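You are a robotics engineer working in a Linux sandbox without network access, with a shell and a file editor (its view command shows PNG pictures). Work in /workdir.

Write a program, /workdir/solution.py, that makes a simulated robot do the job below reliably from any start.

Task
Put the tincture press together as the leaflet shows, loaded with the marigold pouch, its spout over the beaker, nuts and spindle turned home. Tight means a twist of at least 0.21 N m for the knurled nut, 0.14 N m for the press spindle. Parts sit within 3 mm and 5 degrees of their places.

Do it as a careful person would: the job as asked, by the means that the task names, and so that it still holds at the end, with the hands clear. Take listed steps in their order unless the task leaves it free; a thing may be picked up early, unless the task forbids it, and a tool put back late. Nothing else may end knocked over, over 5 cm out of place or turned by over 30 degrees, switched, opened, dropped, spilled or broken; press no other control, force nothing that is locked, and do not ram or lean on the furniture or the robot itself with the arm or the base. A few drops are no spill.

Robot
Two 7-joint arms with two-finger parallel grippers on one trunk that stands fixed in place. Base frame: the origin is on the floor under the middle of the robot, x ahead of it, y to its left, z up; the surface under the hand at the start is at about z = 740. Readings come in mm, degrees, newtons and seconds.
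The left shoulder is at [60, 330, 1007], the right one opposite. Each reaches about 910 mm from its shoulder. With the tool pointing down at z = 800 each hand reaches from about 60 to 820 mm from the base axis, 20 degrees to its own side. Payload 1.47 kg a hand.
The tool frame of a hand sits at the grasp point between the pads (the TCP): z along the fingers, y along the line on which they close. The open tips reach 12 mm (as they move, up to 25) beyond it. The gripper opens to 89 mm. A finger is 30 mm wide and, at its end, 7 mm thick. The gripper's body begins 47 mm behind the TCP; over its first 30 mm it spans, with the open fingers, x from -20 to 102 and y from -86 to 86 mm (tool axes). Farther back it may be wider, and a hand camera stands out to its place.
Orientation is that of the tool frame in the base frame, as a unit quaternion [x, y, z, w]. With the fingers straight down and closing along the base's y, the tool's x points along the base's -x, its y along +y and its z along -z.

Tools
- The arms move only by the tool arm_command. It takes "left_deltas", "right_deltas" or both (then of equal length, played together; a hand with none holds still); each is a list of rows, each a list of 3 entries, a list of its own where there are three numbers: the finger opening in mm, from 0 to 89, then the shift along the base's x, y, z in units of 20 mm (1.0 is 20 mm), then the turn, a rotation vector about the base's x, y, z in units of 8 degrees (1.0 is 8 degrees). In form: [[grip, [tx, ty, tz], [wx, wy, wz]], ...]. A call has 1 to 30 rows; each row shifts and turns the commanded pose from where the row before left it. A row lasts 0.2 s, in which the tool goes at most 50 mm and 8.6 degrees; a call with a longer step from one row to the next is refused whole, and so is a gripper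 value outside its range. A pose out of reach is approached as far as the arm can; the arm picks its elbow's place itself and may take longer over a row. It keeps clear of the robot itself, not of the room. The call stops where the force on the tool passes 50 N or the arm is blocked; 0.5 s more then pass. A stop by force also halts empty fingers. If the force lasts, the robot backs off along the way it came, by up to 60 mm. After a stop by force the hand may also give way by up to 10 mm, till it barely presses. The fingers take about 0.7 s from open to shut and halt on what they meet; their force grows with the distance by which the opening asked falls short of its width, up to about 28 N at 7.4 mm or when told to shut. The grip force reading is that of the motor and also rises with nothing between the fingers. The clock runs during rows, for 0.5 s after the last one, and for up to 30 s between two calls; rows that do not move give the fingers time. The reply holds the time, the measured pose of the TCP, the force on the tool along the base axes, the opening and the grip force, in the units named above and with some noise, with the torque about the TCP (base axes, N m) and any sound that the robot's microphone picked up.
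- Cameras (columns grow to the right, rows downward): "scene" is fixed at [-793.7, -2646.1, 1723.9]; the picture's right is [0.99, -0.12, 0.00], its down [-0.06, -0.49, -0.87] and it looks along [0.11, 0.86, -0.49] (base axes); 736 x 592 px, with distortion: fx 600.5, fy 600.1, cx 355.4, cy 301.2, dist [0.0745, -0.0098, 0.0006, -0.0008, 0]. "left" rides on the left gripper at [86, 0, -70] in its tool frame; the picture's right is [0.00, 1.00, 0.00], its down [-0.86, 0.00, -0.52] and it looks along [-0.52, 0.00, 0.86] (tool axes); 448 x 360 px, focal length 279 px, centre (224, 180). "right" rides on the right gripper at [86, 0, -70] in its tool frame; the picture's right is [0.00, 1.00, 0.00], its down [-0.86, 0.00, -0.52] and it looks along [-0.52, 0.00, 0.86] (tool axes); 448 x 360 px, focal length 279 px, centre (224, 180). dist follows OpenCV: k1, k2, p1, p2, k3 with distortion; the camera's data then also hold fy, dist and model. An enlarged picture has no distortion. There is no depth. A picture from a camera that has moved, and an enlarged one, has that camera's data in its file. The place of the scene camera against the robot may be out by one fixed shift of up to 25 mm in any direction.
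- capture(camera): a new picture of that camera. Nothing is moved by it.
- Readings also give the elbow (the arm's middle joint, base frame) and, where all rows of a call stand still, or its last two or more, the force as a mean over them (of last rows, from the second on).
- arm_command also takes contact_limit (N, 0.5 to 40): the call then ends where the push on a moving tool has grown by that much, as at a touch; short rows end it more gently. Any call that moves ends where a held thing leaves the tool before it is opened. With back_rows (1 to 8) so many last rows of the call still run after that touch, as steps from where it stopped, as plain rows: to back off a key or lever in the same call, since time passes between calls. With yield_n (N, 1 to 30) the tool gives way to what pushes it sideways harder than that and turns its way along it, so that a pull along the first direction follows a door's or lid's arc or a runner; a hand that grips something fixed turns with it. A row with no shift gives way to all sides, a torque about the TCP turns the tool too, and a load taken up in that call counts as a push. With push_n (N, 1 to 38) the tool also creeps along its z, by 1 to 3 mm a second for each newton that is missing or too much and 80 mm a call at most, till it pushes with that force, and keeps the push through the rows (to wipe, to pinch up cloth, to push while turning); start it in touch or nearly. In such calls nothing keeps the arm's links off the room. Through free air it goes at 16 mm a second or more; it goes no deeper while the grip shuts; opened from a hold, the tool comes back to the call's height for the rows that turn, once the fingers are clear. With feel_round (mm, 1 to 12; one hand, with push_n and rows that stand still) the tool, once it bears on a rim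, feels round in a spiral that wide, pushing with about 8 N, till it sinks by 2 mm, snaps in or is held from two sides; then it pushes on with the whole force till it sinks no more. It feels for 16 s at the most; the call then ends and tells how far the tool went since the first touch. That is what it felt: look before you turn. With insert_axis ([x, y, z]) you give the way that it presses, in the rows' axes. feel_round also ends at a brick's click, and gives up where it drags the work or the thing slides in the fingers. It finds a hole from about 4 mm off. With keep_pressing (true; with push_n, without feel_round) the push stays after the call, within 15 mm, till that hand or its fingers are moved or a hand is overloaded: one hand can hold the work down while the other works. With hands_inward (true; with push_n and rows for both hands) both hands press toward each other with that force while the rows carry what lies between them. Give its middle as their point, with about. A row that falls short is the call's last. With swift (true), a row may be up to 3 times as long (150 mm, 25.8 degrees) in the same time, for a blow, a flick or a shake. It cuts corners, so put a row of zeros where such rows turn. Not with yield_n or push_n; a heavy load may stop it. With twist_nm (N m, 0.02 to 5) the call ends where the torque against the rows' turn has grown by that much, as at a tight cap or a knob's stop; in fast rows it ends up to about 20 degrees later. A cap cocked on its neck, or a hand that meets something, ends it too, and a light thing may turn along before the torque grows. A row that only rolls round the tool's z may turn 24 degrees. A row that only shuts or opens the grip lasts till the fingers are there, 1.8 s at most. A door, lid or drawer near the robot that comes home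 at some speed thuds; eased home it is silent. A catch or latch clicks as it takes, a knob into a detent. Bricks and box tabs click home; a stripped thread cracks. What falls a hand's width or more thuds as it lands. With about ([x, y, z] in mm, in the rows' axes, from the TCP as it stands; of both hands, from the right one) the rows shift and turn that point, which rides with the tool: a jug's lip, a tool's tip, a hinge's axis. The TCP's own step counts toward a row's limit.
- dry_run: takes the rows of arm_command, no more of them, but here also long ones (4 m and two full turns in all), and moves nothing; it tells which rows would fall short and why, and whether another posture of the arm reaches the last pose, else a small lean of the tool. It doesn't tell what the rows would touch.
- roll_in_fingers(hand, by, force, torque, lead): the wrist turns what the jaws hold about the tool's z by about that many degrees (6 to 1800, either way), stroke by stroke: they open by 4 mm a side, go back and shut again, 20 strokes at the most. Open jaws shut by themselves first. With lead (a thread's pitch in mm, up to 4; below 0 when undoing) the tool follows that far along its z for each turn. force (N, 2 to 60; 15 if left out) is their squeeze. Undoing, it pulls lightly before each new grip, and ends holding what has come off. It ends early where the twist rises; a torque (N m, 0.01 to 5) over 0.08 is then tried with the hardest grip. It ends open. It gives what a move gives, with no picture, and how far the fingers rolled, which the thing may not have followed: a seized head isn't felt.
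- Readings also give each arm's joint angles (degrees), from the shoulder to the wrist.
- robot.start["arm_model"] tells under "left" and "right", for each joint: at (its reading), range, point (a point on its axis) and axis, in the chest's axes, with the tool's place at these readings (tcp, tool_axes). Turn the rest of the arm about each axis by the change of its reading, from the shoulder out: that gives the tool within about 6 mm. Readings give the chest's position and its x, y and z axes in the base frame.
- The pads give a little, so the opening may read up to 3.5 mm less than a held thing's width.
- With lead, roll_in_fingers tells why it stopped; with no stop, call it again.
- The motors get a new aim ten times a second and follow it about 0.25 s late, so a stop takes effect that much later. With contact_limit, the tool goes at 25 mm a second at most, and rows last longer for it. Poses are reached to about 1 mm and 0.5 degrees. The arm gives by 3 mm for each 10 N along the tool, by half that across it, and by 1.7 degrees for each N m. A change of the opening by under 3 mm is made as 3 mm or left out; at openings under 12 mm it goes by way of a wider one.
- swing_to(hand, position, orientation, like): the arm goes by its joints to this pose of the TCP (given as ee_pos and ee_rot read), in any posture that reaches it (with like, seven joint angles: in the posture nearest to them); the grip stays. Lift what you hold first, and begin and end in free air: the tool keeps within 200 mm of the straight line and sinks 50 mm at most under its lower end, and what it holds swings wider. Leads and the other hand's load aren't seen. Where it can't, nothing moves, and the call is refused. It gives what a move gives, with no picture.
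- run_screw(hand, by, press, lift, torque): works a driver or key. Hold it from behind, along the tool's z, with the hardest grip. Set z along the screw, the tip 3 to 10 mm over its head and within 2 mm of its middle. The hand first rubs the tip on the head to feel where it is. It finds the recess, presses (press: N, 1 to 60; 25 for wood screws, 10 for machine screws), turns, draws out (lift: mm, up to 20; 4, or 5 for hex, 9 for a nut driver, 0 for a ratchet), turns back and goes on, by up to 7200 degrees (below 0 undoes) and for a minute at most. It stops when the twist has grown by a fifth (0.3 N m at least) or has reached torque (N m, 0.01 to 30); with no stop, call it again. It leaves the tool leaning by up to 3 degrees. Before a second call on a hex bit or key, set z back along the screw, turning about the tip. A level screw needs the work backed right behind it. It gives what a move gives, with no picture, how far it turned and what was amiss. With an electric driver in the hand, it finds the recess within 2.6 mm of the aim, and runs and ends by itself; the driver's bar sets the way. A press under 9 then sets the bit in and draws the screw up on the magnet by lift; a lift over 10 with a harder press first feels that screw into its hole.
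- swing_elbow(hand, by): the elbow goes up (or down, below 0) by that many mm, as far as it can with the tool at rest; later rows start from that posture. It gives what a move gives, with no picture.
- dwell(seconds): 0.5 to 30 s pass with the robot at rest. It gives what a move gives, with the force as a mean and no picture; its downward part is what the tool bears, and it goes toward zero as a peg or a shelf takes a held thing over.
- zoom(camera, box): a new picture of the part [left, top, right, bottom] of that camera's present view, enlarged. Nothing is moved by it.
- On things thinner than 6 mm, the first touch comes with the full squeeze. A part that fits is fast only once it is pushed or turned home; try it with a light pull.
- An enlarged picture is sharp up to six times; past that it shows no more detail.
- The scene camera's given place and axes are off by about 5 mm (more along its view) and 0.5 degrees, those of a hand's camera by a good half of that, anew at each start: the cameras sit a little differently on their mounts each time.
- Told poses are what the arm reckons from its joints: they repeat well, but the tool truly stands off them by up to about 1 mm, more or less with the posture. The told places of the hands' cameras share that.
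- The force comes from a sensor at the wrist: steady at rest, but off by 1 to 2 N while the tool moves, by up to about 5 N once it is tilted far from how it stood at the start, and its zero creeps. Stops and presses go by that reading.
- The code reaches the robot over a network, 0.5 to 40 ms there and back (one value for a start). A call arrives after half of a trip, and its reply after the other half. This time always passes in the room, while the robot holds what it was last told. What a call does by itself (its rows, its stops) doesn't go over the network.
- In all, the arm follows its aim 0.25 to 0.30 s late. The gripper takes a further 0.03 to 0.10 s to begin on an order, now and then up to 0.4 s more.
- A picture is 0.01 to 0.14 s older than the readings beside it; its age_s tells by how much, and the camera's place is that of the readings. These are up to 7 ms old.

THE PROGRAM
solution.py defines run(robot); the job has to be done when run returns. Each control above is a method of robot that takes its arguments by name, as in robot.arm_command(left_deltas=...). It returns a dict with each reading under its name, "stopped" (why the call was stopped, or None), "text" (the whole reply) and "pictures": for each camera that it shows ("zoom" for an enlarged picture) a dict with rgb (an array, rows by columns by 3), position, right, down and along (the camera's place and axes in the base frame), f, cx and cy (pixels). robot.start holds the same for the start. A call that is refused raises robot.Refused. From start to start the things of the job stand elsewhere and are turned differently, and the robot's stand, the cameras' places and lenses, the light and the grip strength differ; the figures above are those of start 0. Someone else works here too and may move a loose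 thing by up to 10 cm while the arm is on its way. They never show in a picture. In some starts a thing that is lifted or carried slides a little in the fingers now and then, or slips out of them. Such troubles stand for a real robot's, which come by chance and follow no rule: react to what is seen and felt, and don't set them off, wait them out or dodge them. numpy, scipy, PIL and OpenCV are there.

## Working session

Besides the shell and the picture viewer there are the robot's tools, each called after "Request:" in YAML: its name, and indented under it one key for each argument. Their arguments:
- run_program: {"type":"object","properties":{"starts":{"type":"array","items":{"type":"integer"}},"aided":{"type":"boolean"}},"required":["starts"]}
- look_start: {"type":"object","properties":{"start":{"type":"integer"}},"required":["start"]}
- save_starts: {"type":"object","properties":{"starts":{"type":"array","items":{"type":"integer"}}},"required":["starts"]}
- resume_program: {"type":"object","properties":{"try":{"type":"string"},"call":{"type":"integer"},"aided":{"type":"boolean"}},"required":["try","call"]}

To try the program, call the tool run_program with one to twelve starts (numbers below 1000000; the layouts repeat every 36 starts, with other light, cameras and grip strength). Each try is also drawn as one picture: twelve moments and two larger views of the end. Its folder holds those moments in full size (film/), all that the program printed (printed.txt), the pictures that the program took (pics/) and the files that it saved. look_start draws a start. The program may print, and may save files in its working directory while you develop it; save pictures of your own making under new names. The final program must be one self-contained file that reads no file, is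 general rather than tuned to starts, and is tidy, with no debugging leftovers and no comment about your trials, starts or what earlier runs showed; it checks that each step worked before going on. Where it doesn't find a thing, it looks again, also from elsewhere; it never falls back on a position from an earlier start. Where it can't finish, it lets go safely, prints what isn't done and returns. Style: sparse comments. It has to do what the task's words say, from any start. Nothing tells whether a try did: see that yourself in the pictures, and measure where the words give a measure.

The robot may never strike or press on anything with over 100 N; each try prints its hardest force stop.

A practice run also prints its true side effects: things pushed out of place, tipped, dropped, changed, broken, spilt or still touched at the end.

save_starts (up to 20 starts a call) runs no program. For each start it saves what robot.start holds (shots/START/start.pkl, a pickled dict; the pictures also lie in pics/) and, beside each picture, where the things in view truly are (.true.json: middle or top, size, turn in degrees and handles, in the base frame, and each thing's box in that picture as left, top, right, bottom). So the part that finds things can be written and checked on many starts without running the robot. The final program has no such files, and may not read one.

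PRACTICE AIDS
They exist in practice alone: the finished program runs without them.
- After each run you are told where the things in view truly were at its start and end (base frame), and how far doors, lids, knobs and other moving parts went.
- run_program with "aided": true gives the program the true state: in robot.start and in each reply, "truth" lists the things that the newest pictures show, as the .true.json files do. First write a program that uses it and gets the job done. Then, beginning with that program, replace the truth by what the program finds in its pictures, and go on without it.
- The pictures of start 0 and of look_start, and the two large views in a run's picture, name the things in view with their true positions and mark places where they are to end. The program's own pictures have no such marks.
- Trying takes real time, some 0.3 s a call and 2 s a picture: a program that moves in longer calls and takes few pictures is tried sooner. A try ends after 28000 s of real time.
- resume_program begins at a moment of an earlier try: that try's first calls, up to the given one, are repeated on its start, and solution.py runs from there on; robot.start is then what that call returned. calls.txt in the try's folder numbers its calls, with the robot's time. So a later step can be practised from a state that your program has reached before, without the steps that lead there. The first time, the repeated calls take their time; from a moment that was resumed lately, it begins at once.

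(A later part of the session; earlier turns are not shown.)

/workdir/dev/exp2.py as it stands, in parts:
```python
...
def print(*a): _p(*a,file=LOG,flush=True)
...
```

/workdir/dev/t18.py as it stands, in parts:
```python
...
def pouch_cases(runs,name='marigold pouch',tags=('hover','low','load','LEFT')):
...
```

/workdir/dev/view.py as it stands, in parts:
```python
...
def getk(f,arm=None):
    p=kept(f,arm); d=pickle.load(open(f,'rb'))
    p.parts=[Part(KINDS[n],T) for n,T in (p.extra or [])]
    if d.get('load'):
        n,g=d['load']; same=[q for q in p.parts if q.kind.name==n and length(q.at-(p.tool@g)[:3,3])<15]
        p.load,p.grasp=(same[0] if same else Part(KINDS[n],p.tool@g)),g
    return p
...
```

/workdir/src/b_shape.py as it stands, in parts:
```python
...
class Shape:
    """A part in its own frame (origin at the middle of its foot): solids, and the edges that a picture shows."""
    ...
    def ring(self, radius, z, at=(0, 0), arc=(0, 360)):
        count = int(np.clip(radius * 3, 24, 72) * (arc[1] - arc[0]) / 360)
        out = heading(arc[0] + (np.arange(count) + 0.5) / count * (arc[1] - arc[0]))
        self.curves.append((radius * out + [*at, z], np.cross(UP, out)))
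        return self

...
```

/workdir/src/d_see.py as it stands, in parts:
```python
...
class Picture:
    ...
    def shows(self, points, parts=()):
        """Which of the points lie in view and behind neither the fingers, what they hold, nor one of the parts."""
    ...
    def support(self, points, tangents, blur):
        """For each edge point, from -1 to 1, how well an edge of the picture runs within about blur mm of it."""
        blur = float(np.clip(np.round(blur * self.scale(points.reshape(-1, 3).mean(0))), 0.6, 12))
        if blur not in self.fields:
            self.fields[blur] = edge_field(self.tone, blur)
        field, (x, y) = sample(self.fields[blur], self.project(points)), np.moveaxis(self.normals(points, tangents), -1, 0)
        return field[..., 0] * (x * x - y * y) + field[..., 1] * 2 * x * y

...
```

```bash
cd /workdir && cat src/h_job.py src/i_run.py
```

```text
# ---------------------------------------------------------------- the job

HOVER = 65


def stood_back(tool):
    """The pose from which the camera looks nearly straight down on what was under the fingers."""
    return pose(-50 * heading(yaw_of(tool))) @ tool


class Thread:
    """A threaded part on its way home: where its axis is felt, how far it has to go and how hard it turns."""

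    def __init__(self, step, part, home):
        self.step, self.part, self.pivot = step, part, np.array([*part.at[:2], home])
        self.to_go = self.length = step.sink / step.pitch * 360
        self.twists, self.passes, self.best = [], 0, 0.0

    def place(self, angle, ahead=0):
        """The part's pose, turned clockwise by angle, once it has gone on by so many more degrees."""
        return pose(self.pivot + max(self.to_go - ahead, 0) * self.step.pitch / 360 * UP, -angle * UP)

    def done(self):
        # The pads slip over a knurl, and each slow pass draws it up a little more; the margin asked shrinks with them.
        return self.best > self.step.tight * max(1.3 - 0.04 * self.passes, 1) or self.passes > 24

    def feel(self, twist):
        self.twists.append(twist)
        self.best = max(self.best, np.mean(self.twists[-4:]))
        if sum(twist < 0.1 for twist in self.twists) > 9 or len(self.twists) > 90:
            self.passes += max(self.twists) > 0.15
            self.twists = []

    def stroke(self, arm, sweep):
        """Turns the gripped part clockwise, giving way to side forces and creeping wherever the twist rises."""
        hold, first = inverse(self.place(0)) @ arm.aim, yaw_of(arm.aim)
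        angle, slack = 0.0, np.zeros(3)
        for _ in range(600):
            push = arm.force - arm.free_force
            twist = (arm.torque - arm.free_torque + np.cross(arm.tool[:3, 3] - self.pivot, push) / 1000)[2]
            log("  turn", self.to_go, angle, push, round(twist, 3), self.best, self.passes, arm.gap, self.pivot[:2], arm.tool[2, 3], bool(arm.stopped))  # DEV
            if self.twists:
                self.feel(twist)
            else:
                ahead, across = heading(yaw_of(arm.aim)), heading(yaw_of(arm.aim) + 90)
                self.pivot += 0.08 * (push @ across) * across
                slack += apply(spin(angle), 0.08 * (push @ ahead) * ahead)
            rate, rows = (0.6, 1) if self.twists else (8, 9) if self.to_go > 200 else (1.2, 30)
            steps = [step for step in rate * np.arange(1, rows + 1) if angle + step < sweep + 0.1]
            if self.done() or not steps:
                break
            poses = [self.place(angle + step, step) @ pose(slack) @ hold for step in steps]
            if self.twists:
                arm.play(poses * 3)
            elif not arm.play(poses, twist_nm=0.1):
                self.twists = [0.0] * 4
            gone = wrap(first - angle - yaw_of(arm.aim))
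            self.to_go, angle = self.to_go - gone, angle + gone
        self.twists, self.part.place = [], self.place(0)
        arm.grip(self.step.kind.width + 10)


class Job(Bench):
    def __init__(self, robot):
        super().__init__(robot)
        self.threads = {}
        self.taps = itertools.cycle(sorted((tap for tap in grid(span(2, 1), span(2, 1)) if tap.sum() % 2 == 0), key=length)[1:])

    def onto(self, step):
        return next(part for part in self.press if part.kind is step.onto)

    def seat(self, step):
        return self.onto(step).place @ pose(step.seat)

    def rise(self, step):
        """How far above its seat a part is brought in."""
        return max(step.depth + 25, TABLE + ROD_TOP + 20 - self.seat(step)[2, 3])

    def guides(self, step):
        """The parts that lead the step's part to its seat."""
        if step.onto is not BASE or step.kind is BEAKER:
            return [self.onto(step)]
        return [rod for rod in self.press[1:3] if length((rod.place - self.seat(step))[:2, 3]) < 100]

    def plan(self, step):
        """The part to take and how to carry it to its seat, or to a place from which it can be carried there."""
        kind, grips, options = step.kind, grips_of(step.kind), []
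        for part in [part for part in self.loose if part.kind is kind]:
            prisms = self.prisms(but=part)
            sources = [Station(self.arms, kind, grip, part.place, prisms) for grip in grips]
            target = Station(self.arms, kind, grips[0], self.seat(step), prisms, 9, self.rise(step))
            carry = best_carry(sources[0], target)
            options.append((carry.cost, part, carry, True))
            for place in self.free_places(part) if carry.cost > 120 and not kind.rack else []:
                between = [Station(self.arms, kind, grip, place, prisms) for grip in grips]
                carry = min(map(best_carry, sources, between), key=lambda carry: carry.cost)
                options.append((carry.cost + best_carry(between[0], target).cost + 40, part, carry, False))
        if not options:
            raise Lost(f"no {kind.name} was found")
        cost, part, carry, direct = min(options, key=lambda option: option[0])
        log("PLAN", kind.name, "direct" if direct else "RELAY", cost, carry.arm.hand, carry.width, tool_angles(carry.source @ carry.hold), tool_angles(carry.target @ carry.hold), carry.source[:3, 3], carry.target[:3, 3])  # DEV
        if np.isinf(cost):
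            raise Trouble(f"no arm can bring the {kind.name} to its place")
        return part, carry, direct

    def free_places(self, part):
        """Places on the bare table where the part could stand, not far from its way to the press."""
        prisms, underside = self.prisms(but=part), part.shape.underside()
        spots = self.free_table[self.free_table[:, 3] > length(underside[:, :2]).max() + 15, :3]
        spots = spots[np.argsort(length(spots - (part.at + self.press[0].at) / 2 + (100, 0, 0)))]
        places = (pose(spots)[:, None] @ spin(np.arange(0, part.kind.period or 1, 45))).reshape(-1, 4, 4)
        free = (place for place in places if gaps(as_balls(apply(place, underside)), prisms).min() > 25)
        return list(itertools.islice(free, 0, 240, 3))

    def follow_press(self, pictures):
        """Makes sure that the press still stands where it did; returns the little by which the pictures shift it."""
        frame = [Part(part.kind, part.place) for part in self.press[:3]]
        score = locate(frame, pictures, self.press[3:] + self.loose)
        log("frame", score, vec(inverse(self.press[0].place) @ frame[0].place)); keep(pictures[0], "frame", frame + self.press[3:])  # DEV
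        if score < 0.2:
            raise Lost("the press is not where it was")
        return frame[0].place @ inverse(self.press[0].place)

    def measure_seat(self, step, carry):
        """Goes through the carry's last stretch with the hand empty; returns the seat as that hand sees it."""
        arm, guides, radius = carry.arm, self.guides(step), max(step.kind.radius + 6, 16)
        over, entry = raised(carry.target, self.rise(step)) @ carry.hold, raised(self.seat(step), step.depth)
        turn, marks = inverse(self.seat(step)) @ carry.target, [apply(entry, grid((-radius, radius), (-radius, radius), (-20, 10)))]
        stands = [stood_back(over)]
        if len(guides) > 1:
            marks = [apply(rod.place, grid((-12, 12), (-12, 12), (ROD_TOP - 20, ROD_TOP + 10))) for rod in guides]
            stands = [stood_back(pose((rod.at - over[:3, 3]) * (1, 1, 0)) @ over) for rod in guides]
        wholes, pictures = [], []
        for stand in stands:
            self.go(arm, stand, afresh=not pictures)
            arm.grip(step.kind.width + 9)
            wholes.append(arm.capture())
            pictures += [arm.close_up(mark) for mark in marks]
        shift = self.follow_press(wholes + pictures)
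        for part in self.press:
            part.place = shift @ part.place
        self.go(arm, raised(self.seat(step) @ turn, step.depth + 25) @ carry.hold)
        pictures += [arm.close_up(mark) for mark in marks]
        seen, others = [Part(guide.kind, guide.place) for guide in guides], [part for part in self.parts() if part not in guides]
        score = min(locate([part], pictures, others, sag=1) for part in seen)
        before, after = (np.array([part.at for part in parts]) for parts in (guides, seen))
        swing = wrap(bearing(after[-1] - after[0]) - bearing(before[-1] - before[0]))
        seat = pose((after - before).mean(0)) @ self.seat(step) @ spin(swing) @ turn
        if step.onto is HEAD:
            seat = seen[0].place @ turn
        log("seat", score, vec(inverse(self.seat(step)) @ seat @ inverse(turn)), seat[:3, 3], length(after[-1] - after[0]), off(seen[0])); [keep(p, "seat", seen + others) for p in pictures]  # DEV
        if score < 0.2:
            raise Lost(f"the seat of the {step.kind.name} is not where it was")
        return seat

    def take(self, part, carry):
        """Grips the part and lifts it; False if it stands so far off that the hold should be chosen anew."""
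        arm, hold, kind, others = carry.arm, carry.hold, part.kind, self.parts(but=part)
        part.place, planned = carry.source, carry.source[:3, 3]
        self.go(arm, raised(part.place @ hold, HOVER), afresh=True)
        arm.grip(carry.width + PLAY)
        pictures = [arm.close_up(part.outline(12))]
        score = locate([part], pictures, others, 9)
        log("hover", kind.name, score, part.at - planned, off(part)); keep(pictures[0], "hover", part)  # DEV
        if score < 0.3:
            raise Lost(f"the {kind.name} is not where it was")
        if length(part.at - planned) > 7:
            return False
        arm.move([raised(part.place @ hold, 45)])
        if arm.probe(-45, 3.5, (0, 3)):
            if arm.tool[2, 3] > (part.place @ hold)[2, 3] + 2:
                raise Lost(f"something is in the way at the {kind.name}")
            arm.move([raised(arm.aim, 1)])
        pictures.append(arm.close_up(part.outline(5)))
        seen = Part(kind, part.place)
        score = locate([seen], pictures[1:], others, 3)
        log("low", score, seen.at - part.at, off(seen)); keep(pictures[1], "low", seen)  # DEV
        if score < 0.25 or length(seen.at - part.at) > 3:
            raise Lost(f"the {kind.name} is not where it was")
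        refine([part], pictures, others, (1, 1, 1, 0, 0, bool(kind.period)), (1.5, 1, 0.6, 0.5))
        arm.grip(carry.width - kind.squeeze)
        if arm.effort < 10:
            arm.grip(arm.opening - 3)
        grasp = inverse(hold)
        grasp[::2, 3] = apply(inverse(arm.tool), part.at)[::2]
        log("grip", arm.gap, arm.effort, arm.force, "grasp", (grasp - inverse(hold))[:3, 3], "y", apply(inverse(arm.tool), part.at)[1] - grasp[1, 3])  # DEV
        if not arm.holds(carry.width):
            arm.grip(carry.width + PLAY)
            raise Lost(f"the fingers missed the {kind.name}")
        self.loose.remove(part)
        arm.load, arm.width, arm.grasp, arm.source = part, carry.width, grasp, part.place
        if arm.probe(kind.lift, 12):
            raise Trouble(f"the {kind.name} is stuck")
        self.check_load(arm)
        return True

    def check_load(self, arm):
        if locate_load(arm, [arm.close_up(arm.load.outline(8))]) < 0.25:
            raise Trouble(f"the {arm.load.kind.name} sits askew in the fingers")

    def let_go(self, arm):
        part, arm.load = arm.load, None
        # Eased off by steps, the pouch drops straight down.
        for play in {POUCH: (-5, -2, 1, 9), PAN: (15,)}.get(part.kind, (9,)):
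            arm.grip(arm.width + play)
        return part

    def set_down(self, arm, place):
        """Stands the load on the table or in its rack."""
        kind = arm.load.kind
        self.go(arm, raised(place, kind.lift) @ inverse(arm.grasp))
        locate_load(arm, [arm.close_up(arm.load.outline(8))])
        if kind.rack:
            self.insert(arm, place, kind.rack.prisms(place)[:, -1].max() - place[2, 3])
        else:
            arm.move([raised(place, 25) @ inverse(arm.grasp)])
            arm.probe(-31, 3, (0, 12))
        part = self.let_go(arm)
        part.place = place
        self.loose.append(part)
        arm.move([raised(arm.aim, 45)])

    def mount(self, arm, step, seat):
        """Carries the load to the press and brings it down on its seat."""
        def over_seat(height):
            return raised(seat, height) @ inverse(arm.grasp)

        self.go(arm, stood_back(over_seat(self.rise(step))))
        self.follow_press([arm.capture()])
        self.check_load(arm)
        self.go(arm, over_seat(self.rise(step)))
        if self.rise(step) > step.depth + 25:
            if arm.probe(step.depth + 25 - self.rise(step), 5):
                raise Trouble(f"something is in the way of the {step.kind.name}")
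            self.check_load(arm)
        self.insert(arm, seat, step.depth)

    def insert(self, arm, seat, depth):
        """Brings the load down on the seat; where it stands on a rim or jams, it tries again a little to the side."""
        first = arm.grasp
        for tap in itertools.chain([(0, 0)], itertools.islice(self.taps, 12)):
            arm.settle(pose((*tap, depth + 5)) @ seat @ inverse(arm.grasp), apply(arm.grasp, (0, 0, 0)))
            arm.tare()
            log("  entry", tap, vec(inverse(raised(seat, depth + 5)) @ arm.load.place), off(arm.load))  # DEV
            if self.lower(arm, seat, depth):
                return
            if arm.probe(seat[2, 3] + depth + 15 - arm.load.at[2], 12):
                break
            self.check_load(arm)
            if length(turn_between(first, arm.grasp)) > 5:
                break
        raise Trouble(f"the {arm.load.kind.name} did not go down to its seat")

    def lower(self, arm, seat, depth):
        """Lowers the load, giving way where it rubs; False if it does not reach the seat."""
        def height():
            return arm.load.at[2] - seat[2, 3]

        # A part that spans both rods swings in the fingers before a touch is felt, so it is watched on the way.
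        watched = arm.load.kind in (PAN, BAR)
        stops, limit, given, levelled, stalls = [depth - 5, depth - 15] * watched + [-3], 3.0, np.zeros(3), 0, 0
        for _ in range(18):
            before = height()
            way = next(stop for stop in stops if stop < before - 2) - before
            touched = arm.probe(way, limit - (watched and before > depth - 3), (max(before - depth + 4, 2), 7 * (before + way < 0)))
            log("  down", height(), touched, arm.force - arm.free_force, (arm.load.at - seat[:3, 3])[:2])  # DEV
            if height() < 5.5:
                return True
            stalls, on_rim = (stalls + 1) * (before - height() < 2), height() > depth - 2.5 - 2 * watched
            arm.play([raised(arm.aim, -touched)] * 3)
            push = arm.force - arm.free_force
            log("  stall", height(), push, arm.torque - arm.free_torque)  # DEV
            if watched:
                locate_load(arm, [arm.close_up(arm.load.outline(8))])
            lean, guided = lean_of(arm.load.place) * watched, height() < depth - 12
            if stalls > 3 or levelled + lean > (11 if guided else 2.5):
                break
            if guided and lean > 1.5:
                levelled += lean
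                log("  level", lean)  # DEV
                arm.play([turned(arm.aim, np.degrees(np.cross(arm.load.place[:3, 2], UP)), arm.load.at)] * 3, contact_limit=5)
            elif length(push[:2]) > max(1.2, 0.5 * push[2]) and length(given) < 3:
                aside = np.round(unit(push * (1, 1, 0)))
                given += aside
                arm.play([pose(aside + UP) @ arm.aim] * 2)
            elif push[2] > 0.6 and on_rim:
                break
            elif push[2] > 0.6 and touched:
                limit = min(limit + 1.5, 4.5 if watched else 9)
                arm.play([raised(arm.aim, 2)] * 2)
        return False

    def leave(self, arm, step, seat):
        self.let_go(arm)
        arm.move(list(arm.within_reach(np.array([raised(arm.aim, height) for height in (30, HOVER)]))))
        if not self.confirm(arm, step.kind, raised(seat, -step.sink)):
            raise Lost(f"the {step.kind.name} does not sit in its place")

    def confirm(self, arm, kind, home):
        """Counts a part as mounted if the hand over its home, or else a little aside, sees it there."""
        pictures = []
        for aside in (False, True):
            if aside:
                self.go(arm, stood_back(raised(arm.aim, 40)))
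            part = Part(kind, home)
            pictures.append(arm.close_up(part.outline(8)))
            score = locate([part], pictures, self.parts(), 3, len(pictures) - 1)
            log("LEFT", part.kind.name, score, vec(inverse(home) @ part.place), off(part)); keep(pictures[-1], "left", [part, *self.press])  # DEV
            if score > 0.3 and length(part.at - home[:3, 3]) < 4.5:
                self.press.append(part)
                return True
        return False

    def found_seated(self, step):
        """Looks whether a part that is nowhere on the table has got to its seat after all."""
        seat = self.seat(step)
        station = Station(self.arms, step.kind, grips_of(step.kind)[0], seat, self.prisms(), 9, self.rise(step))
        carry = best_carry(station, station)
        self.go(carry.arm, raised(carry.target @ carry.hold, HOVER), afresh=True)
        carry.arm.grip(carry.width + PLAY)
        return self.confirm(carry.arm, step.kind, seat if step.pitch else raised(seat, -step.sink))

    def fit(self, step):
        """Puts the step's part in its place; a threaded one stays in the hand."""
        if step.onto is HEAD:
            self.find_head()
        if step.kind in self.missing() and self.found_seated(step):
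            return None
        for _ in range(6):
            part, carry, direct = self.plan(step)
            seat = self.measure_seat(step, carry) if direct else None
            if not self.take(part, carry):
                continue
            if direct:
                self.mount(carry.arm, step, seat)
                return None if step.pitch else self.leave(carry.arm, step, seat)
            self.set_down(carry.arm, carry.target)
        raise Trouble(f"the {step.kind.name} could not be taken")

    def thread_of(self, step):
        if step not in self.threads:
            self.threads[step] = Thread(step, self.press[-1], self.seat(step)[2, 3] - step.sink)
        return self.threads[step]

    def start_thread(self, arm, step):
        """Gives the part that has just been set on its thread a first turn before letting go of it."""
        part, arm.load = arm.load, None
        tools = np.array([turned(arm.aim, -angle * UP, part.at) for angle in range(10, 190, 10)])
        free = np.isfinite(strain(arm, tools, part.kind.width + 10, self.prisms(), 35))
        self.press.append(part)
        arm.grip(0)
        self.thread_of(step).stroke(arm, 10 * np.argmin([*free, False]))
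        arm.move([raised(arm.aim, 35)])

    def screw(self, step):
        """Turns the part that was fitted last clockwise, stroke by stroke, till it is tight."""
        for arm in self.arms:
            if arm.load:
                self.start_thread(arm, step)
        thread, part, kind = self.thread_of(step), self.press[-1], step.kind
        arm, start, sweep = best_stroke(self.arms, Part(kind, pose(thread.pivot)), self.prisms(but=part))
        hold = pose(-thread.pivot) @ start
        self.go(arm, raised(thread.place(0) @ hold, 35), afresh=True)
        arm.grip(kind.width + 10)
        seen, pictures = Part(kind, thread.place(0)), [arm.close_up(part.outline(12))]
        score, first = locate([seen], pictures, self.parts(but=part), 6), 0
        lean = seen.at - thread.place(0)[:3, 3]
        log("SCREW", arm.hand, tool_angles(start), sweep, score, lean, off(seen)); keep(pictures[0], "screw", [seen, *self.press[:-1]])  # DEV
        if score < 0.25:
            raise Trouble(f"the {kind.name} does not sit on its thread")
        if length(lean) < 3.5:
            thread.pivot += lean
        else:
            # Fingers that close along the lean set it upright.
            first = min(range(0, sweep, 10), key=lambda angle: abs(lean @ heading(yaw_of(start) - angle)))
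            arm.grip(kind.width + 20)
        self.go(arm, raised(thread.place(first) @ hold, 30))
        if arm.probe(-30, 4):
            raise Trouble(f"the fingers can't get round the {kind.name}")
        for _ in range(120):
            arm.tare()
            arm.grip(0)
            if not arm.holds(kind.width):
                raise Trouble(f"the fingers missed the {kind.name}")
            thread.stroke(arm, sweep - first)
            if thread.done():
                log("TIGHT", kind.name, thread.best, thread.passes, thread.to_go)  # DEV
                return arm.move([raised(arm.aim, 35)])
            if thread.to_go < -600 and not thread.passes:
                thread.to_go = thread.length
                break
            back, first = (yaw_of(start) - yaw_of(arm.aim) + 30) % 360 - 30, 0
            arm.move([thread.place(angle) @ hold for angle in np.linspace(back, 0, 2 + int(abs(back) / 8.3))[1:]])
        raise Trouble(f"the {kind.name} does not get tight")

    def find_head(self):
        """Measures how the square on top of the spindle is turned."""
        self.press = [part for part in self.press if part.kind is not HEAD]
        spindle = next(part for part in self.press if part.kind is SPINDLE)
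        head, arm, pictures = Part(HEAD, raised(spindle.place, 99)), min(self.arms, key=lambda arm: arm.aim[2, 3]), []
        out = bearing(head.at - arm.shoulder)
        for yaw in (out - 70, out + 70):
            self.go(arm, tool_pose(head.at + 75 * UP - 25 * heading(yaw), yaw, 15))
            pictures.append(arm.close_up(head.outline(12)))
        locate([spindle], pictures, self.parts(), sag=1)
        head.place = raised(spindle.place, 99)
        face(head, pictures, 0.4)
        refine([head], pictures, self.parts(), (0.3, 0.3, 0.3, 0, 0, 3), (0.8, 0.5, 0.4))
        log("HEAD", rating([head], pictures, self.parts()), yaw_of(head.place), off(spindle)); [keep(p, "head", [spindle, head]) for p in pictures]  # DEV
        self.press.append(head)

    def withdraw(self, arm):
        """Frees a hand: it rises slowly till it is clear, and puts back what it holds."""
        if not arm.load:
            arm.grip(max(arm.opening, arm.gap + 8 * (arm.opening < arm.gap - 1)))
        lowest = arm.load.at[2] if arm.load else arm.tool[2, 3] - 25
        at_press = length((arm.tool[:3, 3] - self.press[0].at)[:2]) < 130
        if arm.probe(max(0, (TABLE + ROD_TOP + 20 if at_press else TABLE + 60) - lowest), 12) and arm.load:
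            self.loose.append(self.let_go(arm))
            self.withdraw(arm)
            raise Lost(f"the {self.loose[-1].kind.name} was let go where it stuck")
        if arm.load:
            self.set_down(arm, arm.source)

    def persist(self, action, step):
        """Does the action; after trouble it frees the hands, looks anew if need be, and begins again."""
        trouble = None
        for _ in range(6):
            try:
                if trouble:
                    for arm in self.arms:
                        self.withdraw(arm)
                    if isinstance(trouble, Lost):
                        self.survey(self.overviews())
                return action(step)
            except (Trouble, self.robot.Refused) as new:
                log("TROUBLE", repr(new), [a.tool[:3, 3] for a in self.arms], truth_of(step.kind))  # DEV
                trouble = new
        raise trouble

    def clear_hands(self):
        for arm in self.arms:
            try:
                if self.press:
                    self.withdraw(arm)
                self.park(arm)
            except (Trouble, self.robot.Refused) as trouble:
                print(f"The {arm.hand} hand is not put away: {trouble}")


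def run(robot):
    job, steps = Job(robot), list(LEAFLET)
    try:
        job.get_ready()
        while steps:
            job.persist(job.fit, steps[0])
            if steps[0].pitch:
                job.persist(job.screw, steps[0])
            del steps[0]
        print("The press is put together.")
    except (Trouble, robot.Refused) as trouble:
        print(f"Stopped: {trouble}. Not done: {', '.join(step.kind.name for step in steps)}.")
    finally:
        job.clear_hands()
```

```bash
cd /workdir && cat dev/hook.py dev/go.py dev/build.sh dev/t13.py dev/t18.py dev/t10.py; ls runs
```

```text
# ---- development hooks
import pickle as _pk, time as _tm
_LOG = open('log.txt', 'w'); _T0 = _tm.time(); _CLOCK = [0.0]; _N = [0]
np.set_printoptions(suppress=True, precision=2, linewidth=200)
def log(*a):
    print(f'[{_N[0]} {_CLOCK[0]:.0f}s rt{_tm.time() - _T0:.0f}]', *[round(float(x), 2) if isinstance(x, (float, np.floating)) else x for x in a], file=_LOG, flush=True)
LIMIT = 4500
class Spy:
    def __init__(s, robot): s.robot = robot; s.start = robot.start; s.Refused = robot.Refused; s.truth = robot.start.get('truth'); s.last = robot.start; _SPY.append(s); s.fill()
    def fill(s):
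        if 'left' in s.start.get('pictures', {}) and 'arm_model' in s.start: return
        old = _pk.load(open('/workdir/shots/0/start.pkl', 'rb'))
        s.start = {**{k: v for k, v in old.items() if k != 'pictures'}, **s.start, 'pictures': {h: s.capture(camera=h)['pictures'][h] for h in ('left', 'right')}}
    def __getattr__(s, name):
        def call(**kw):
            if _tm.time() - _T0 > LIMIT: raise RuntimeError('dev time limit')
            r = getattr(s.robot, name)(**kw); _N[0] += 1
            if 'clock' in r: _CLOCK[0] = r['clock']
            if r.get('truth'):
                s.truth = r['truth']
                for t in s.truth:
                    if t['tilt'] > 9 and t['name'] != 'leaflet': _ODD[t['name']] = (t['centre'], t['tilt'], t['yaw'])
            if 'left_elbow' in r: s.last = r
            if 'out of reach' in r['text']: log('REACH', [l for l in r['text'].split('\n') if 'out of reach' in l])
            if r.get('stopped') and 'as much as was asked' not in r['stopped']: log('STOP', r['stopped'][:110])
            for l in r['text'].split('\n'):
                if 'sound' in l or 'heard' in l or 'microphone' in l: log('SOUND', l)
            return r
        return call
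_K = [0]; _ODD = {}
def odd_things():
    d = dict(_ODD); _ODD.clear(); return d
def truth_of(kind): return [(t["centre"], t["tilt"]) for t in _SPY[-1].truth or [] if kind.name in t["name"]]
def keep(p, tag, extra=None):
    _K[0] += 1
    if isinstance(extra, Part): extra = [extra]
    if isinstance(extra, list): extra = [(q.kind.name, q.place) for q in extra]
    _pk.dump(dict(png=cv2.imencode('.png', p.rgb)[1], f=p.f, centre=p.centre, told=p.tool @ p.arm.camera, tool=p.tool, gap=p.gap0, hand=p.arm.hand,
                  mount=p.arm.mount, camera=p.arm.camera, extra=extra, tint=p.arm.table_tint, load=p.load and (p.load.kind.name, p.grasp)), open(f'k{_K[0]:03d}_{_N[0]}_{tag}.pkl', 'wb'))
_pinit = Picture.__init__
def _pi(s, data, arm): _pinit(s, data, arm); s.gap0 = arm.gap
Picture.__init__ = _pi
def vec(T): return np.r_[T[:3, 3], Rotation.from_matrix(T[:3, :3]).as_rotvec(degrees=True)]
_SPY = []
def off(part):
    L = [t for t in _SPY[-1].truth or [] if part.kind.name in t['name']]
    if not L: return ''
    t = min(L, key=lambda t: length(np.array(t['centre'][:2]) - part.at[:2]))
    at = np.array([*t['centre'][:2], t['foot_top_z'][0]]); yaw = t['yaw'] + 90 * (part.kind in (PAN, BAR))
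    if part.kind is PAN: at = at + 10.3 * heading(yaw)
    return f"ERR {(part.at - at).round(1)} yaw {wrap(yaw_of(part.place) - yaw, part.kind.period) if part.kind.period else yaw:.1f} tilt {t['tilt']}/{lean_of(part.place):.1f} true {at.round(1)}"
def save_state(job, tag):
    S = dict(press=[(p.kind.name, p.place) for p in job.press], loose=[(p.kind.name, p.place) for p in job.loose], fixtures=job.fixtures, free_table=job.free_table, surveys=job.surveys,
             arms=[dict(mount=a.mount, table_tint=a.table_tint, camera=a.camera, focal=a.focal, frame=a.frame, aim=a.aim, opening=a.opening, shoulder=a.shoulder, grasp=a.grasp, width=a.width, source=a.source, load=a.load and a.load.kind.name) for a in job.arms])
    _pk.dump(S, open(f'state_{tag}_{_N[0]}.pkl', 'wb'))
KINDS = {k.name: k for k in (BASE, ROD, HEAD, *(s.kind for s in LEAFLET))}
def load_state(job, f):
    S = _pk.load(open(f, 'rb'))
    job.press, job.loose = ([Part(KINDS[n], T) for n, T in S[k]] for k in ('press', 'loose'))
    job.fixtures, job.free_table, job.surveys = S['fixtures'], S['free_table'], S['surveys']
    for a, d in zip(job.arms, S['arms']):
        a.__dict__.update(d)
        if a.load: a.load = Part(KINDS[a.load], a.tool @ a.grasp)
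import traceback
def run(robot):
    job = Job(Spy(robot))
    try:
        if RESUME: load_state(job, RESUME)
        else: job.get_ready()
        for k, step in enumerate(LEAFLET):
            if not FIRST <= k < STEPS: continue
            if not (RESUME and k == FIRST and SCREW_ONLY):
                save_state(job, k)
                job.persist(job.fit, step)
            if step.pitch:
                save_state(job, f'{k}s')
                job.persist(job.screw, step)
        save_state(job, STEPS)
        for arm in job.arms: job.park(arm)
    except Exception:
        log('FAIL', traceback.format_exc())
    import resource; log('done', resource.getrusage(0).ru_maxrss // 1024, 'MB', _tm.process_time(), 's cpu')
STEPS = 13; FIRST = 0; RESUME = None; SCREW_ONLY = False
#!/bin/bash
# build.sh FILE...: sources + hooks + given dev files; build.sh final: tidy program
cd /workdir
if [ "$1" = final ]; then cat src/*.py | grep -v '# DEV$' > solution.py
else cat src/*.py dev/hook.py "$@" > solution.py; fi
python -m py_compile solution.py && wc -l solution.py
from view import *
import re,time
def cases(runs):
    for d in sorted(sum((glob.glob(f'/workdir/runs/{r}') for r in runs),[])):
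        fresh=True
        for line in open(d+'/log.txt'):
            m=re.match(r'\[(\d+) .*?\] (\w+)',line)
            if not m: continue
            if m[2]=='grip': fresh=True
            if m[2]!='load': continue
            f=glob.glob(f'{d}/k*_{m[1]}_load.pkl')
            t=re.search(r'ERR \[(.*?)\] yaw (\S+) tilt (\S+)/(\S+) true \[(.*?)\]',line)
            if f and t: yield f[0],fresh,np.array(t[5].split(),float),float(t[2]),float(t[3]),np.array(t[1].split(),float)
            fresh=False
def keep(*a):pass
def off(p): return ""
import builtins
if __name__=='__main__':
    names=sys.argv[2].split(',')
    for f,fresh,true,yawerr,tilt,olderr in cases(sys.argv[1].split(',')):
        p=getk(f); part=p.parts[0]; arm=p.arm
        if not any(n in part.kind.name for n in names): continue
        tyaw=yaw_of(part.place)-yawerr
        if fresh:
            g=p.grasp.copy()
            if part.kind is PAN and f[14:17]<'038': g[1,3]-=2.2*np.sign(g[1,3])
            first=g
        arm.tool=p.tool; arm.grasp=p.grasp=g; arm.load=p.load=part; arm.gap=p.gap0
        t0=time.time(); sc=locate_load(arm,[p]); g=arm.grasp
        pads=pose(apply(arm.tool,(0,0,finger_reach(arm.gap)-8)))@spin(yaw_of(arm.tool))
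        e=(part.at-true)@pads[:3,:3]
        print(f[14:-9],part.kind.name[:12],'*' if fresh else ' ',f'{sc:.2f}',vec(inverse(pads)@part.place@inverse(arm.tool@first)@pads).round(1),'err',e.round(1),f'yaw {wrap(yaw_of(part.place)-tyaw,part.kind.period or 1)*bool(part.kind.period):.1f} tilt {tilt:.0f}/{lean_of(part.place):.1f}','old',(olderr@pads[:3,:3]).round(1),f'{time.time()-t0:.1f}s')
from view import *
import re
def pouch_cases(runs,name='marigold pouch',tags=('hover','low','load','LEFT')):
    for d in sorted(sum((glob.glob(f'/workdir/runs/{r}') for r in runs),[])):
        cur=None
        for line in open(d+'/log.txt'):
            m=re.match(r'\[(\d+) .*?\] (\w+)',line)
            if not m: continue
            if m[2]=='hover': cur=name in line
            if m[2] not in tags or not cur: continue
            f=glob.glob(f'{d}/k*_{m[1]}_{m[2].lower()}.pkl')
            t=re.search(r'ERR \[(.*?)\] yaw (\S+) tilt (\S+)/(\S+) true \[(.*?)\]',line)
            if f and t: yield f[0],m[2],np.array(t[5].split(),float),float(t[2])
if __name__=='__main__':
    C=list(pouch_cases(['041*'])); ims=[]
    for f,tag,at,yaw in [c for c in C if c[1] in('hover','load')][::4][:9]:
        p=getk(f); part=Part(POUCH,pose(at,yaw*UP)); p.load=None
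        im=overlay(p,p.edges_of([part])[0],up=1.3); cv2.putText(im,f[14:],(4,14),0,.5,(255,255,0),1); ims.append(im)
    tile(ims,'/tmp/a.png')
from lib import *
import types
KINDS = {k.name: k for k in (BASE, ROD, HEAD, *(s.kind for s in LEAFLET))}
def load(f, s=0):
    job=Job(types.SimpleNamespace(start=pickle.load(open(f'/workdir/shots/{s}/start.pkl','rb'))))
    S=pickle.load(open(glob.glob(f)[0],'rb'))
    job.press, job.loose = ([Part(KINDS[n], T) for n, T in S[k]] for k in ('press', 'loose'))
    job.fixtures, job.free_table, job.surveys = S['fixtures'], S['free_table'], S['surveys']
    for a, d in zip(job.arms, S['arms']): a.__dict__.update(d)
    return job
if __name__=='__main__':
    job=load('/workdir/runs/036_start119/state_10_*')
    F=job.fixtures; print(F[(F[:,1]<-120)&(F[:,1]>-330)&(F[:,0]>800)][:,[0,1,3,4,7]]@np.eye(5)-0)
    print([(round(f[0]-f[3]),round(f[1]),round(f[7])) for f in F[6:] if f[7]<900 and f[7]!=860])
002_start1
005_start0
006_start0
007_start0
008_start0
009_start0
010_start0
011_start0
012_start0
013_start15
013_start24
013_start28
013_start4
014_start4
015_start4
016_start4
017_start4
018_start4
019_start4
020_start4
021_start0
021_start1
021_start2
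021_start3
021_start4
021_start5
022_start7
023_start7
024_start11
024_start12
024_start17
024_start20
024_start23
024_start24
024_start26
024_start31
024_start32
024_start33
024_start34
024_start8
025_start37
025_start39
025_start41
025_start45
025_start49
025_start50
026_start0
026_start4
027_start0
028_start0
029_start72
029_start73
029_start75
029_start76
029_start77
029_start78
030_start75
031_start75
032_start75
033_start75
034_start75
034_start77
034_start78
035_start75
035_start77
035_start78
036_start110
036_start115
036_start116
036_start118
036_start119
036_start126
036_start130
036_start141
037_start115
037_start118
037_start119
037_start126
037_start76
037_start77
038_start118
038_start130
039_start110
039_start116
039_start118
039_start130
039_start141
039_start72
040_start144
040_start145
040_start146
040_start147
040_start148
040_start149
040_start150
040_start151
040_start155
041_start153
041_start156
041_start157
041_start158
041_start159
041_start160
041_start161
041_start191
```

```bash
cd /workdir/dev && sed -i 's/^LIMIT = 4500/LIMIT = 7500/' hook.py && cat view.py lib.py | head -80; cat > t19.py <<'EOF'
from t18 import *
C=list(pouch_cases(['041*','039*','037*','036*']))
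print(len(C))
rs=np.arange(14,26.1,0.4); zs=np.arange(20,46.1,1.0)
tot={}
for f,tag,at,yaw in C:
    if tag=='LEFT': continue
    p=getk(f); p.load=None
    S=np.zeros((len(zs),len(rs)))
    for i,z in enumerate(zs):
        for j,r in enumerate(rs):
            sh=Shape().ring(r,z); pts,t=sh.curves[0]; pts=pts+at
            seen=p.shows(pts)
            if seen.sum()>5: S[i,j]=p.support(pts[seen],t[seen],0.3).sum()/(seen.sum()+5)
    tot.setdefault(tag,[]).append(S)
np.set_printoptions(linewidth=250,precision=2,suppress=True)
for tag,L in tot.items():
    M=np.mean(L,0); print(tag,len(L)); print('   ',' '.join(f'{r:4.1f}' for r in rs[8:]))
    for i,z in enumerate(zs): print(f'{z:3.0f}',' '.join(f'{int(100*v):4d}' for v in M[i,8:]))
EOF
python t19.py
```

```text
from lib import *
KINDS = {k.name: k for k in (BASE, ROD, HEAD, *(s.kind for s in LEAFLET))}
def getk(f,arm=None):
    p=kept(f,arm); d=pickle.load(open(f,'rb'))
    p.parts=[Part(KINDS[n],T) for n,T in (p.extra or [])]
    if d.get('load'):
        n,g=d['load']; same=[q for q in p.parts if q.kind.name==n and length(q.at-(p.tool@g)[:3,3])<15]
        p.load,p.grasp=(same[0] if same else Part(KINDS[n],p.tool@g)),g
    return p
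if __name__=='__main__':
    ims=[]
    for k in sys.argv[3:]:
        for f in sorted(glob.glob(f'/workdir/runs/{sys.argv[1]}/k{k}*.pkl')):
            p=getk(f); up=float(sys.argv[2])
            im=overlay(p,p.edges_of(p.parts)[0],up=up) if p.parts else p.rgb.copy()
            cv2.putText(im,f.split('/')[-1][:-4],(4,14),0,.5,(255,255,0),1); ims.append(im)
    tile(ims,'/tmp/a.png')
import glob,pickle,sys
sys.path.insert(0,'/workdir/dev')
for _f in sorted(glob.glob('/workdir/src/*.py')): exec(compile(open(_f).read(),_f,'exec'))
from rect import tile
def log(*a): pass
def keep(*a): pass
def off(p): return ""
np.set_printoptions(suppress=True,precision=2,linewidth=170)
def loadpic(f,mount=None):
    d=pickle.load(open(f,'rb')); T=np.eye(4); T[:3,:3]=Rotation.from_quat(d['ee_rot']).as_matrix(); T[:3,3]=d['ee_pos']
    return Picture(d,T,d['gap'],mount)
def overlay(pic,pts,col=(0,255,255),up=2,im=None,gamma=0.7):
    if im is None: im=cv2.resize((255*(pic.rgb/255.)**gamma).astype(np.uint8),None,fx=up,fy=up,interpolation=cv2.INTER_CUBIC)
    for u,v in pic.project(pts): cv2.circle(im,(int(((u+.5)*up-.5)*8),int(((v+.5)*up-.5)*8)),8,col,-1,cv2.LINE_AA,3)
    return im
def loadmosaic(f,mount=None):
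    d=pickle.load(open(f,'rb')); T=np.eye(4); T[:3,:3]=Rotation.from_quat(d['ee_rot']).as_matrix(); T[:3,3]=d['ee_pos']
    d['rgb']=np.vstack([np.hstack([cv2.imdecode(t['rgb'],1) for t in r]) for r in d['tiles']])
    return Picture(d,T,d['gap'],mount)
class FakeArm:
    def __init__(s,hand='left'): s.hand=hand; s.mount=np.eye(4); s.table_tint=np.zeros(2); s.tool=np.eye(4); s.gap=89; s.load=s.grasp=None
def kept(f,arm=None):
    d=pickle.load(open(f,'rb'))
    if arm is None: arm=FakeArm(d['hand']); arm.mount=d['mount']; arm.table_tint=d['tint']
    arm.camera=inverse(d['tool'])@d['told']; arm.gap=d['gap']; t=d['told']; arm.tool=d['tool']
    p=Picture(dict(rgb=cv2.imdecode(d['png'],1),f=d['f'],cx=d['centre'][0]+.5,cy=d['centre'][1]+.5,right=t[:3,0],down=t[:3,1],along=t[:3,2],position=t[:3,3]),arm)
    p.gap0=d['gap']; p.extra=d.get('extra'); return p
def vec(T): return np.r_[T[:3,3],Rotation.from_matrix(T[:3,:3]).as_rotvec(degrees=True)]
80
hover 14
    17.2 17.6 18.0 18.4 18.8 19.2 19.6 20.0 20.4 20.8 21.2 21.6 22.0 22.4 22.8 23.2 23.6 24.0 24.4 24.8 25.2 25.6 26.0
 20    2    3    4    5    6    8    9   12   14   17   21   24   26   28   29   29   28   29   29   30   30   30   27
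 21    3    3    3    4    5    7    8   10   13   16   19   23   26   29   30   30   30   30   30   30   30   30   28
 22    3    3    3    3    4    5    7    9   11   14   18   22   26   29   30   31   32   32   31   31   31   30   29
 23    4    3    4    3    3    5    6    7   10   13   16   20   24   29   31   32   34   34   33   32   32   31   29
 24    4    4    4    4    3    4    5    6    8   11   15   18   23   27   31   34   35   36   36   34   33   32   29
 25    4    4    3    4    3    3    4    5    7   10   13   17   21   26   31   35   37   38   38   37   35   32   29
 26    4    4    3    3    3    3    4    5    6    8   12   15   19   24   29   35   38   40   41   40   37   34   30
 27    5    4    4    3    3    4    4    5    6    8   10   14   18   22   28   34   39   42   43   43   40   36   32
 28    5    5    4    3    3    4    4    5    5    7    9   13   16   21   26   33   39   43   45   46   44   39   33
 29    6    5    5    4    4    4    4    5    5    7    8   11   15   19   25   32   39   44   48   49   48   43   36
 30    7    6    5    5    4    4    4    5    5    6    8   10   13   18   25   32   39   46   51   52   50   46   40
 31    7    7    6    5    5    4    4    5    6    6    7    9   13   18   24   31   39   48   53   54   53   49   43
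 32    8    8    7    6    5    5    5    6    6    6    7    9   12   18   24   32   41   50   54   56   56   50   44
 33    8    9    9    7    6    6    6    6    6    6    7    9   12   18   25   35   44   52   57   58   56   51   43
 34    7    9   10    9    7    7    7    7    7    7    7    9   13   19   27   38   46   54   58   58   54   47   38
 35    6    9   11   11    9    8    8    8    7    7    9   11   15   22   30   40   49   55   58   55   48   40   31
 36    5    8   11   12   12   11   10   10    9    9   11   14   19   26   35   45   53   57   55   49   41   33   28
 37    4    7   11   13   14   14   12   11   11   12   15   18   23   30   39   48   52   51   46   40   33   28   24
 38    3    5    9   12   15   16   16   15   16   17   19   21   27   35   42   47   46   42   36   32   27   23   21
 39    2    4    7   11   15   19   22   23   22   21   22   26   32   38   41   41   38   33   28   25   23   22   20
 40    1    2    5   10   15   23   29   30   28   24   26   30   34   36   35   32   28   25   22   21   20   20   20
 41    0    1    4   10   18   28   34   35   32   30   30   32   31   30   27   24   22   20   18   18   18   19   19
 42    1    2    6   13   22   31   37   39   37   35   32   29   26   23   21   19   17   16   16   16   17   17   17
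 43    3    5   11   19   27   33   39   42   41   37   32   26   22   19   17   15   14   14   14   15   15   16   16
 44    7   11   17   24   30   36   41   44   42   37   30   24   20   17   14   13   13   13   13   14   14   15   15
 45   14   20   26   32   38   43   46   47   44   40   34   29   24   20   17   15   14   14   14   15   16   16   16
 46   20   25   30   34   38   41   43   43   41   36   31   27   22   19   16   14   13   13   13   14   14   15   15
low 14
    17.2 17.6 18.0 18.4 18.8 19.2 19.6 20.0 20.4 20.8 21.2 21.6 22.0 22.4 22.8 23.2 23.6 24.0 24.4 24.8 25.2 25.6 26.0
 20    7    9   11   13   16   17   20   21   23   25   26   27   26   26   26   25   26   28   30   32   34   33   32
 21    6    7    9   11   14   16   18   20   22   25   27   28   29   29   28   27   27   28   30   32   33   33   32
 22    5    6    8   10   12   14   16   19   21   24   27   29   31   31   30   29   29   29   30   32   33   33   32
 23    4    5    6    8   10   12   14   16   20   23   26   29   32   33   33   32   31   30   31   32   33   33   31
 24    3    4    5    7    8   10   12   15   18   22   25   29   32   33   35   35   34   33   32   32   32   33   31
 25    2    3    4    6    7    9   10   13   16   20   24   28   31   34   35   37   37   36   34   33   33   32   31
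 26    2    2    4    5    6    7    9   11   14   17   21   26   30   33   36   38   39   39   38   36   33   32   31
 27    2    2    3    4    5    6    8   10   12   15   19   23   28   32   36   38   40   41   41   39   35   33   31
 28    2    3    3    4    5    5    7    8   11   13   17   21   26   31   36   39   41   43   43   42   39   35   31
 29    3    3    3    4    4    5    6    7    9   12   15   19   23   29   34   39   42   44   45   44   42   38   33
 30    3    3    3    3    4    4    5    6    8   11   14   17   21   27   32   38   42   45   46   46   44   41   36
 31    4    4    4    3    3    3    4    5    7   10   13   16   20   25   31   36   41   45   46   47   46   43   39
 32    4    4    4    3    3    3    4    6    7    9   12   15   19   24   29   35   40   44   47   48   48   45   41
 33    5    4    4    3    3    4    5    6    7    9   11   14   18   23   29   34   40   44   47   49   49   48   44
 34    5    5    4    4    4    4    5    7    8    9   11   14   18   23   29   34   39   45   48   50   50   49   45
 35    5    5    5    4    5    5    6    7    8    9   11   14   18   23   29   35   41   45   49   51   50   48   45
 36    5    6    6    6    6    7    8    9   10   11   13   15   19   25   31   37   43   46   49   50   48   45   40
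 37    5    6    7    7    8    9   10   11   12   13   15   18   22   27   34   40   44   47   48   46   41   35   30
 38    4    6    8   10   11   11   12   14   15   16   19   22   26   32   37   41   44   44   41   35   29   25   22
 39    2    4    8   12   14   16   17   18   20   22   24   27   30   34   38   39   38   33   28   23   21   19   19
 40    0    2    7   12   17   22   25   27   28   29   29   30   32   33   32   30   26   22   18   17   16   16   16
 41    0    2    5   12   21   30   36   37   36   33   31   29   27   25   22   19   17   15   13   13   13   14   14
 42    1    3    8   17   27   37   43   43   39   33   26   22   19   16   14   12   12   11   10   10   11   12   12
 43    4   10   17   24   32   38   41   41   36   30   22   17   12   10    9    8    8    8    8    8    9   10   11
 44   12   18   23   28   32   34   35   34   31   25   19   13    9    7    6    6    6    6    6    6    7    9   10
 45   18   21   24   26   27   28   28   27   24   20   16   12    8    6    5    4    4    4    4    5    6    8   10
 46   20   21   22   22   22   22   22   21   18   16   14   11    9    7    5    3    2    2    3    4    5    8   11
load 39
    17.2 17.6 18.0 18.4 18.8 19.2 19.6 20.0 20.4 20.8 21.2 21.6 22.0 22.4 22.8 23.2 23.6 24.0 24.4 24.8 25.2 25.6 26.0
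 20    6    8   10   13   15   17   20   22   25   29   31   33   33   34   33   33   32   31   31   30   29   26   23
 21    5    7    9   11   14   17   19   22   26   30   34   37   38   38   38   37   35   33   31   30   28   26   23
 22    4    5    7    9   12   15   18   21   25   30   34   37   40   41   40   39   36   33   31   28   26   24   21
 23    3    4    6    7   10   13   16   20   24   29   33   37   40   42   42   41   38   34   31   27   24   22   20
 24    3    4    5    7    9   11   15   19   24   28   33   37   40   43   44   43   41   37   32   28   24   22   20
 25    3    4    5    7    8   11   14   17   21   26   31   35   39   42   44   44   43   39   34   29   25   22   20
 26    3    4    5    6    8   10   12   15   18   23   28   33   37   41   43   44   44   42   38   32   27   24   21
 27    4    5    5    6    8    9   11   13   16   20   25   30   35   39   42   44   44   43   40   37   31   26   23
 28    5    5    6    6    7    8    9   11   14   17   21   26   32   37   41   43   44   43   42   40   36   31   25
 29    6    6    5    5    6    7    8   10   12   15   18   23   28   33   38   41   43   43   43   43   40   35   30
 30    6    6    5    4    5    6    7    8   10   13   16   20   25   30   35   39   41   43   44   44   43   40   35
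 31    6    5    4    4    4    5    6    7    9   12   15   18   23   27   32   36   40   42   44   46   46   45   42
 32    5    5    4    4    4    5    6    7    9   11   13   17   21   25   29   33   38   41   44   47   49   50   48
 33    5    4    4    4    4    4    5    7    8   10   13   17   21   24   27   31   36   40   45   49   52   54   54
 34    4    5    5    4    5    5    6    7    9   11   13   17   20   23   27   30   35   40   45   50   54   58   59
 35    4    5    5    5    6    6    7    8   10   11   14   17   21   23   27   31   35   40   46   51   57   61   62
 36    4    5    6    7    7    8    9   10   11   13   16   19   22   25   28   32   36   41   48   53   57   59   58
 37    4    6    7    8    9   11   11   12   14   16   18   21   25   28   31   35   40   44   48   50   51   49   46
 38    3    5    8   11   12   14   15   16   18   20   22   25   28   31   35   38   41   41   41   40   38   35   33
 39    1    4    8   12   15   18   21   22   24   25   27   29   33   35   36   37   35   32   29   26   25   24   24
 40    0    3    7   13   19   25   29   31   32   32   33   34   35   33   31   28   24   20   18   16   17   19   21
 41    0    2    7   15   25   34   39   41   40   38   35   33   30   26   22   18   14   11   11   11   13   15   18
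 42    0    4   11   21   32   41   47   48   44   38   32   27   23   18   13   10    8    7    8    9   11   13   15
 43    4   11   19   29   37   44   47   47   42   35   28   21   16   11    8    7    5    5    6    7    9   11   13
 44   12   19   26   33   37   41   42   41   36   30   23   17   13    9    6    5    4    4    5    6    7    9   11
 45   20   24   28   31   34   35   35   33   29   25   20   16   12    9    6    4    3    2    4    5    6    8    9
 46   22   24   26   28   29   28   27   25   23   21   18   16   13   10    6    4    2    2    3    4    4    5    7
```

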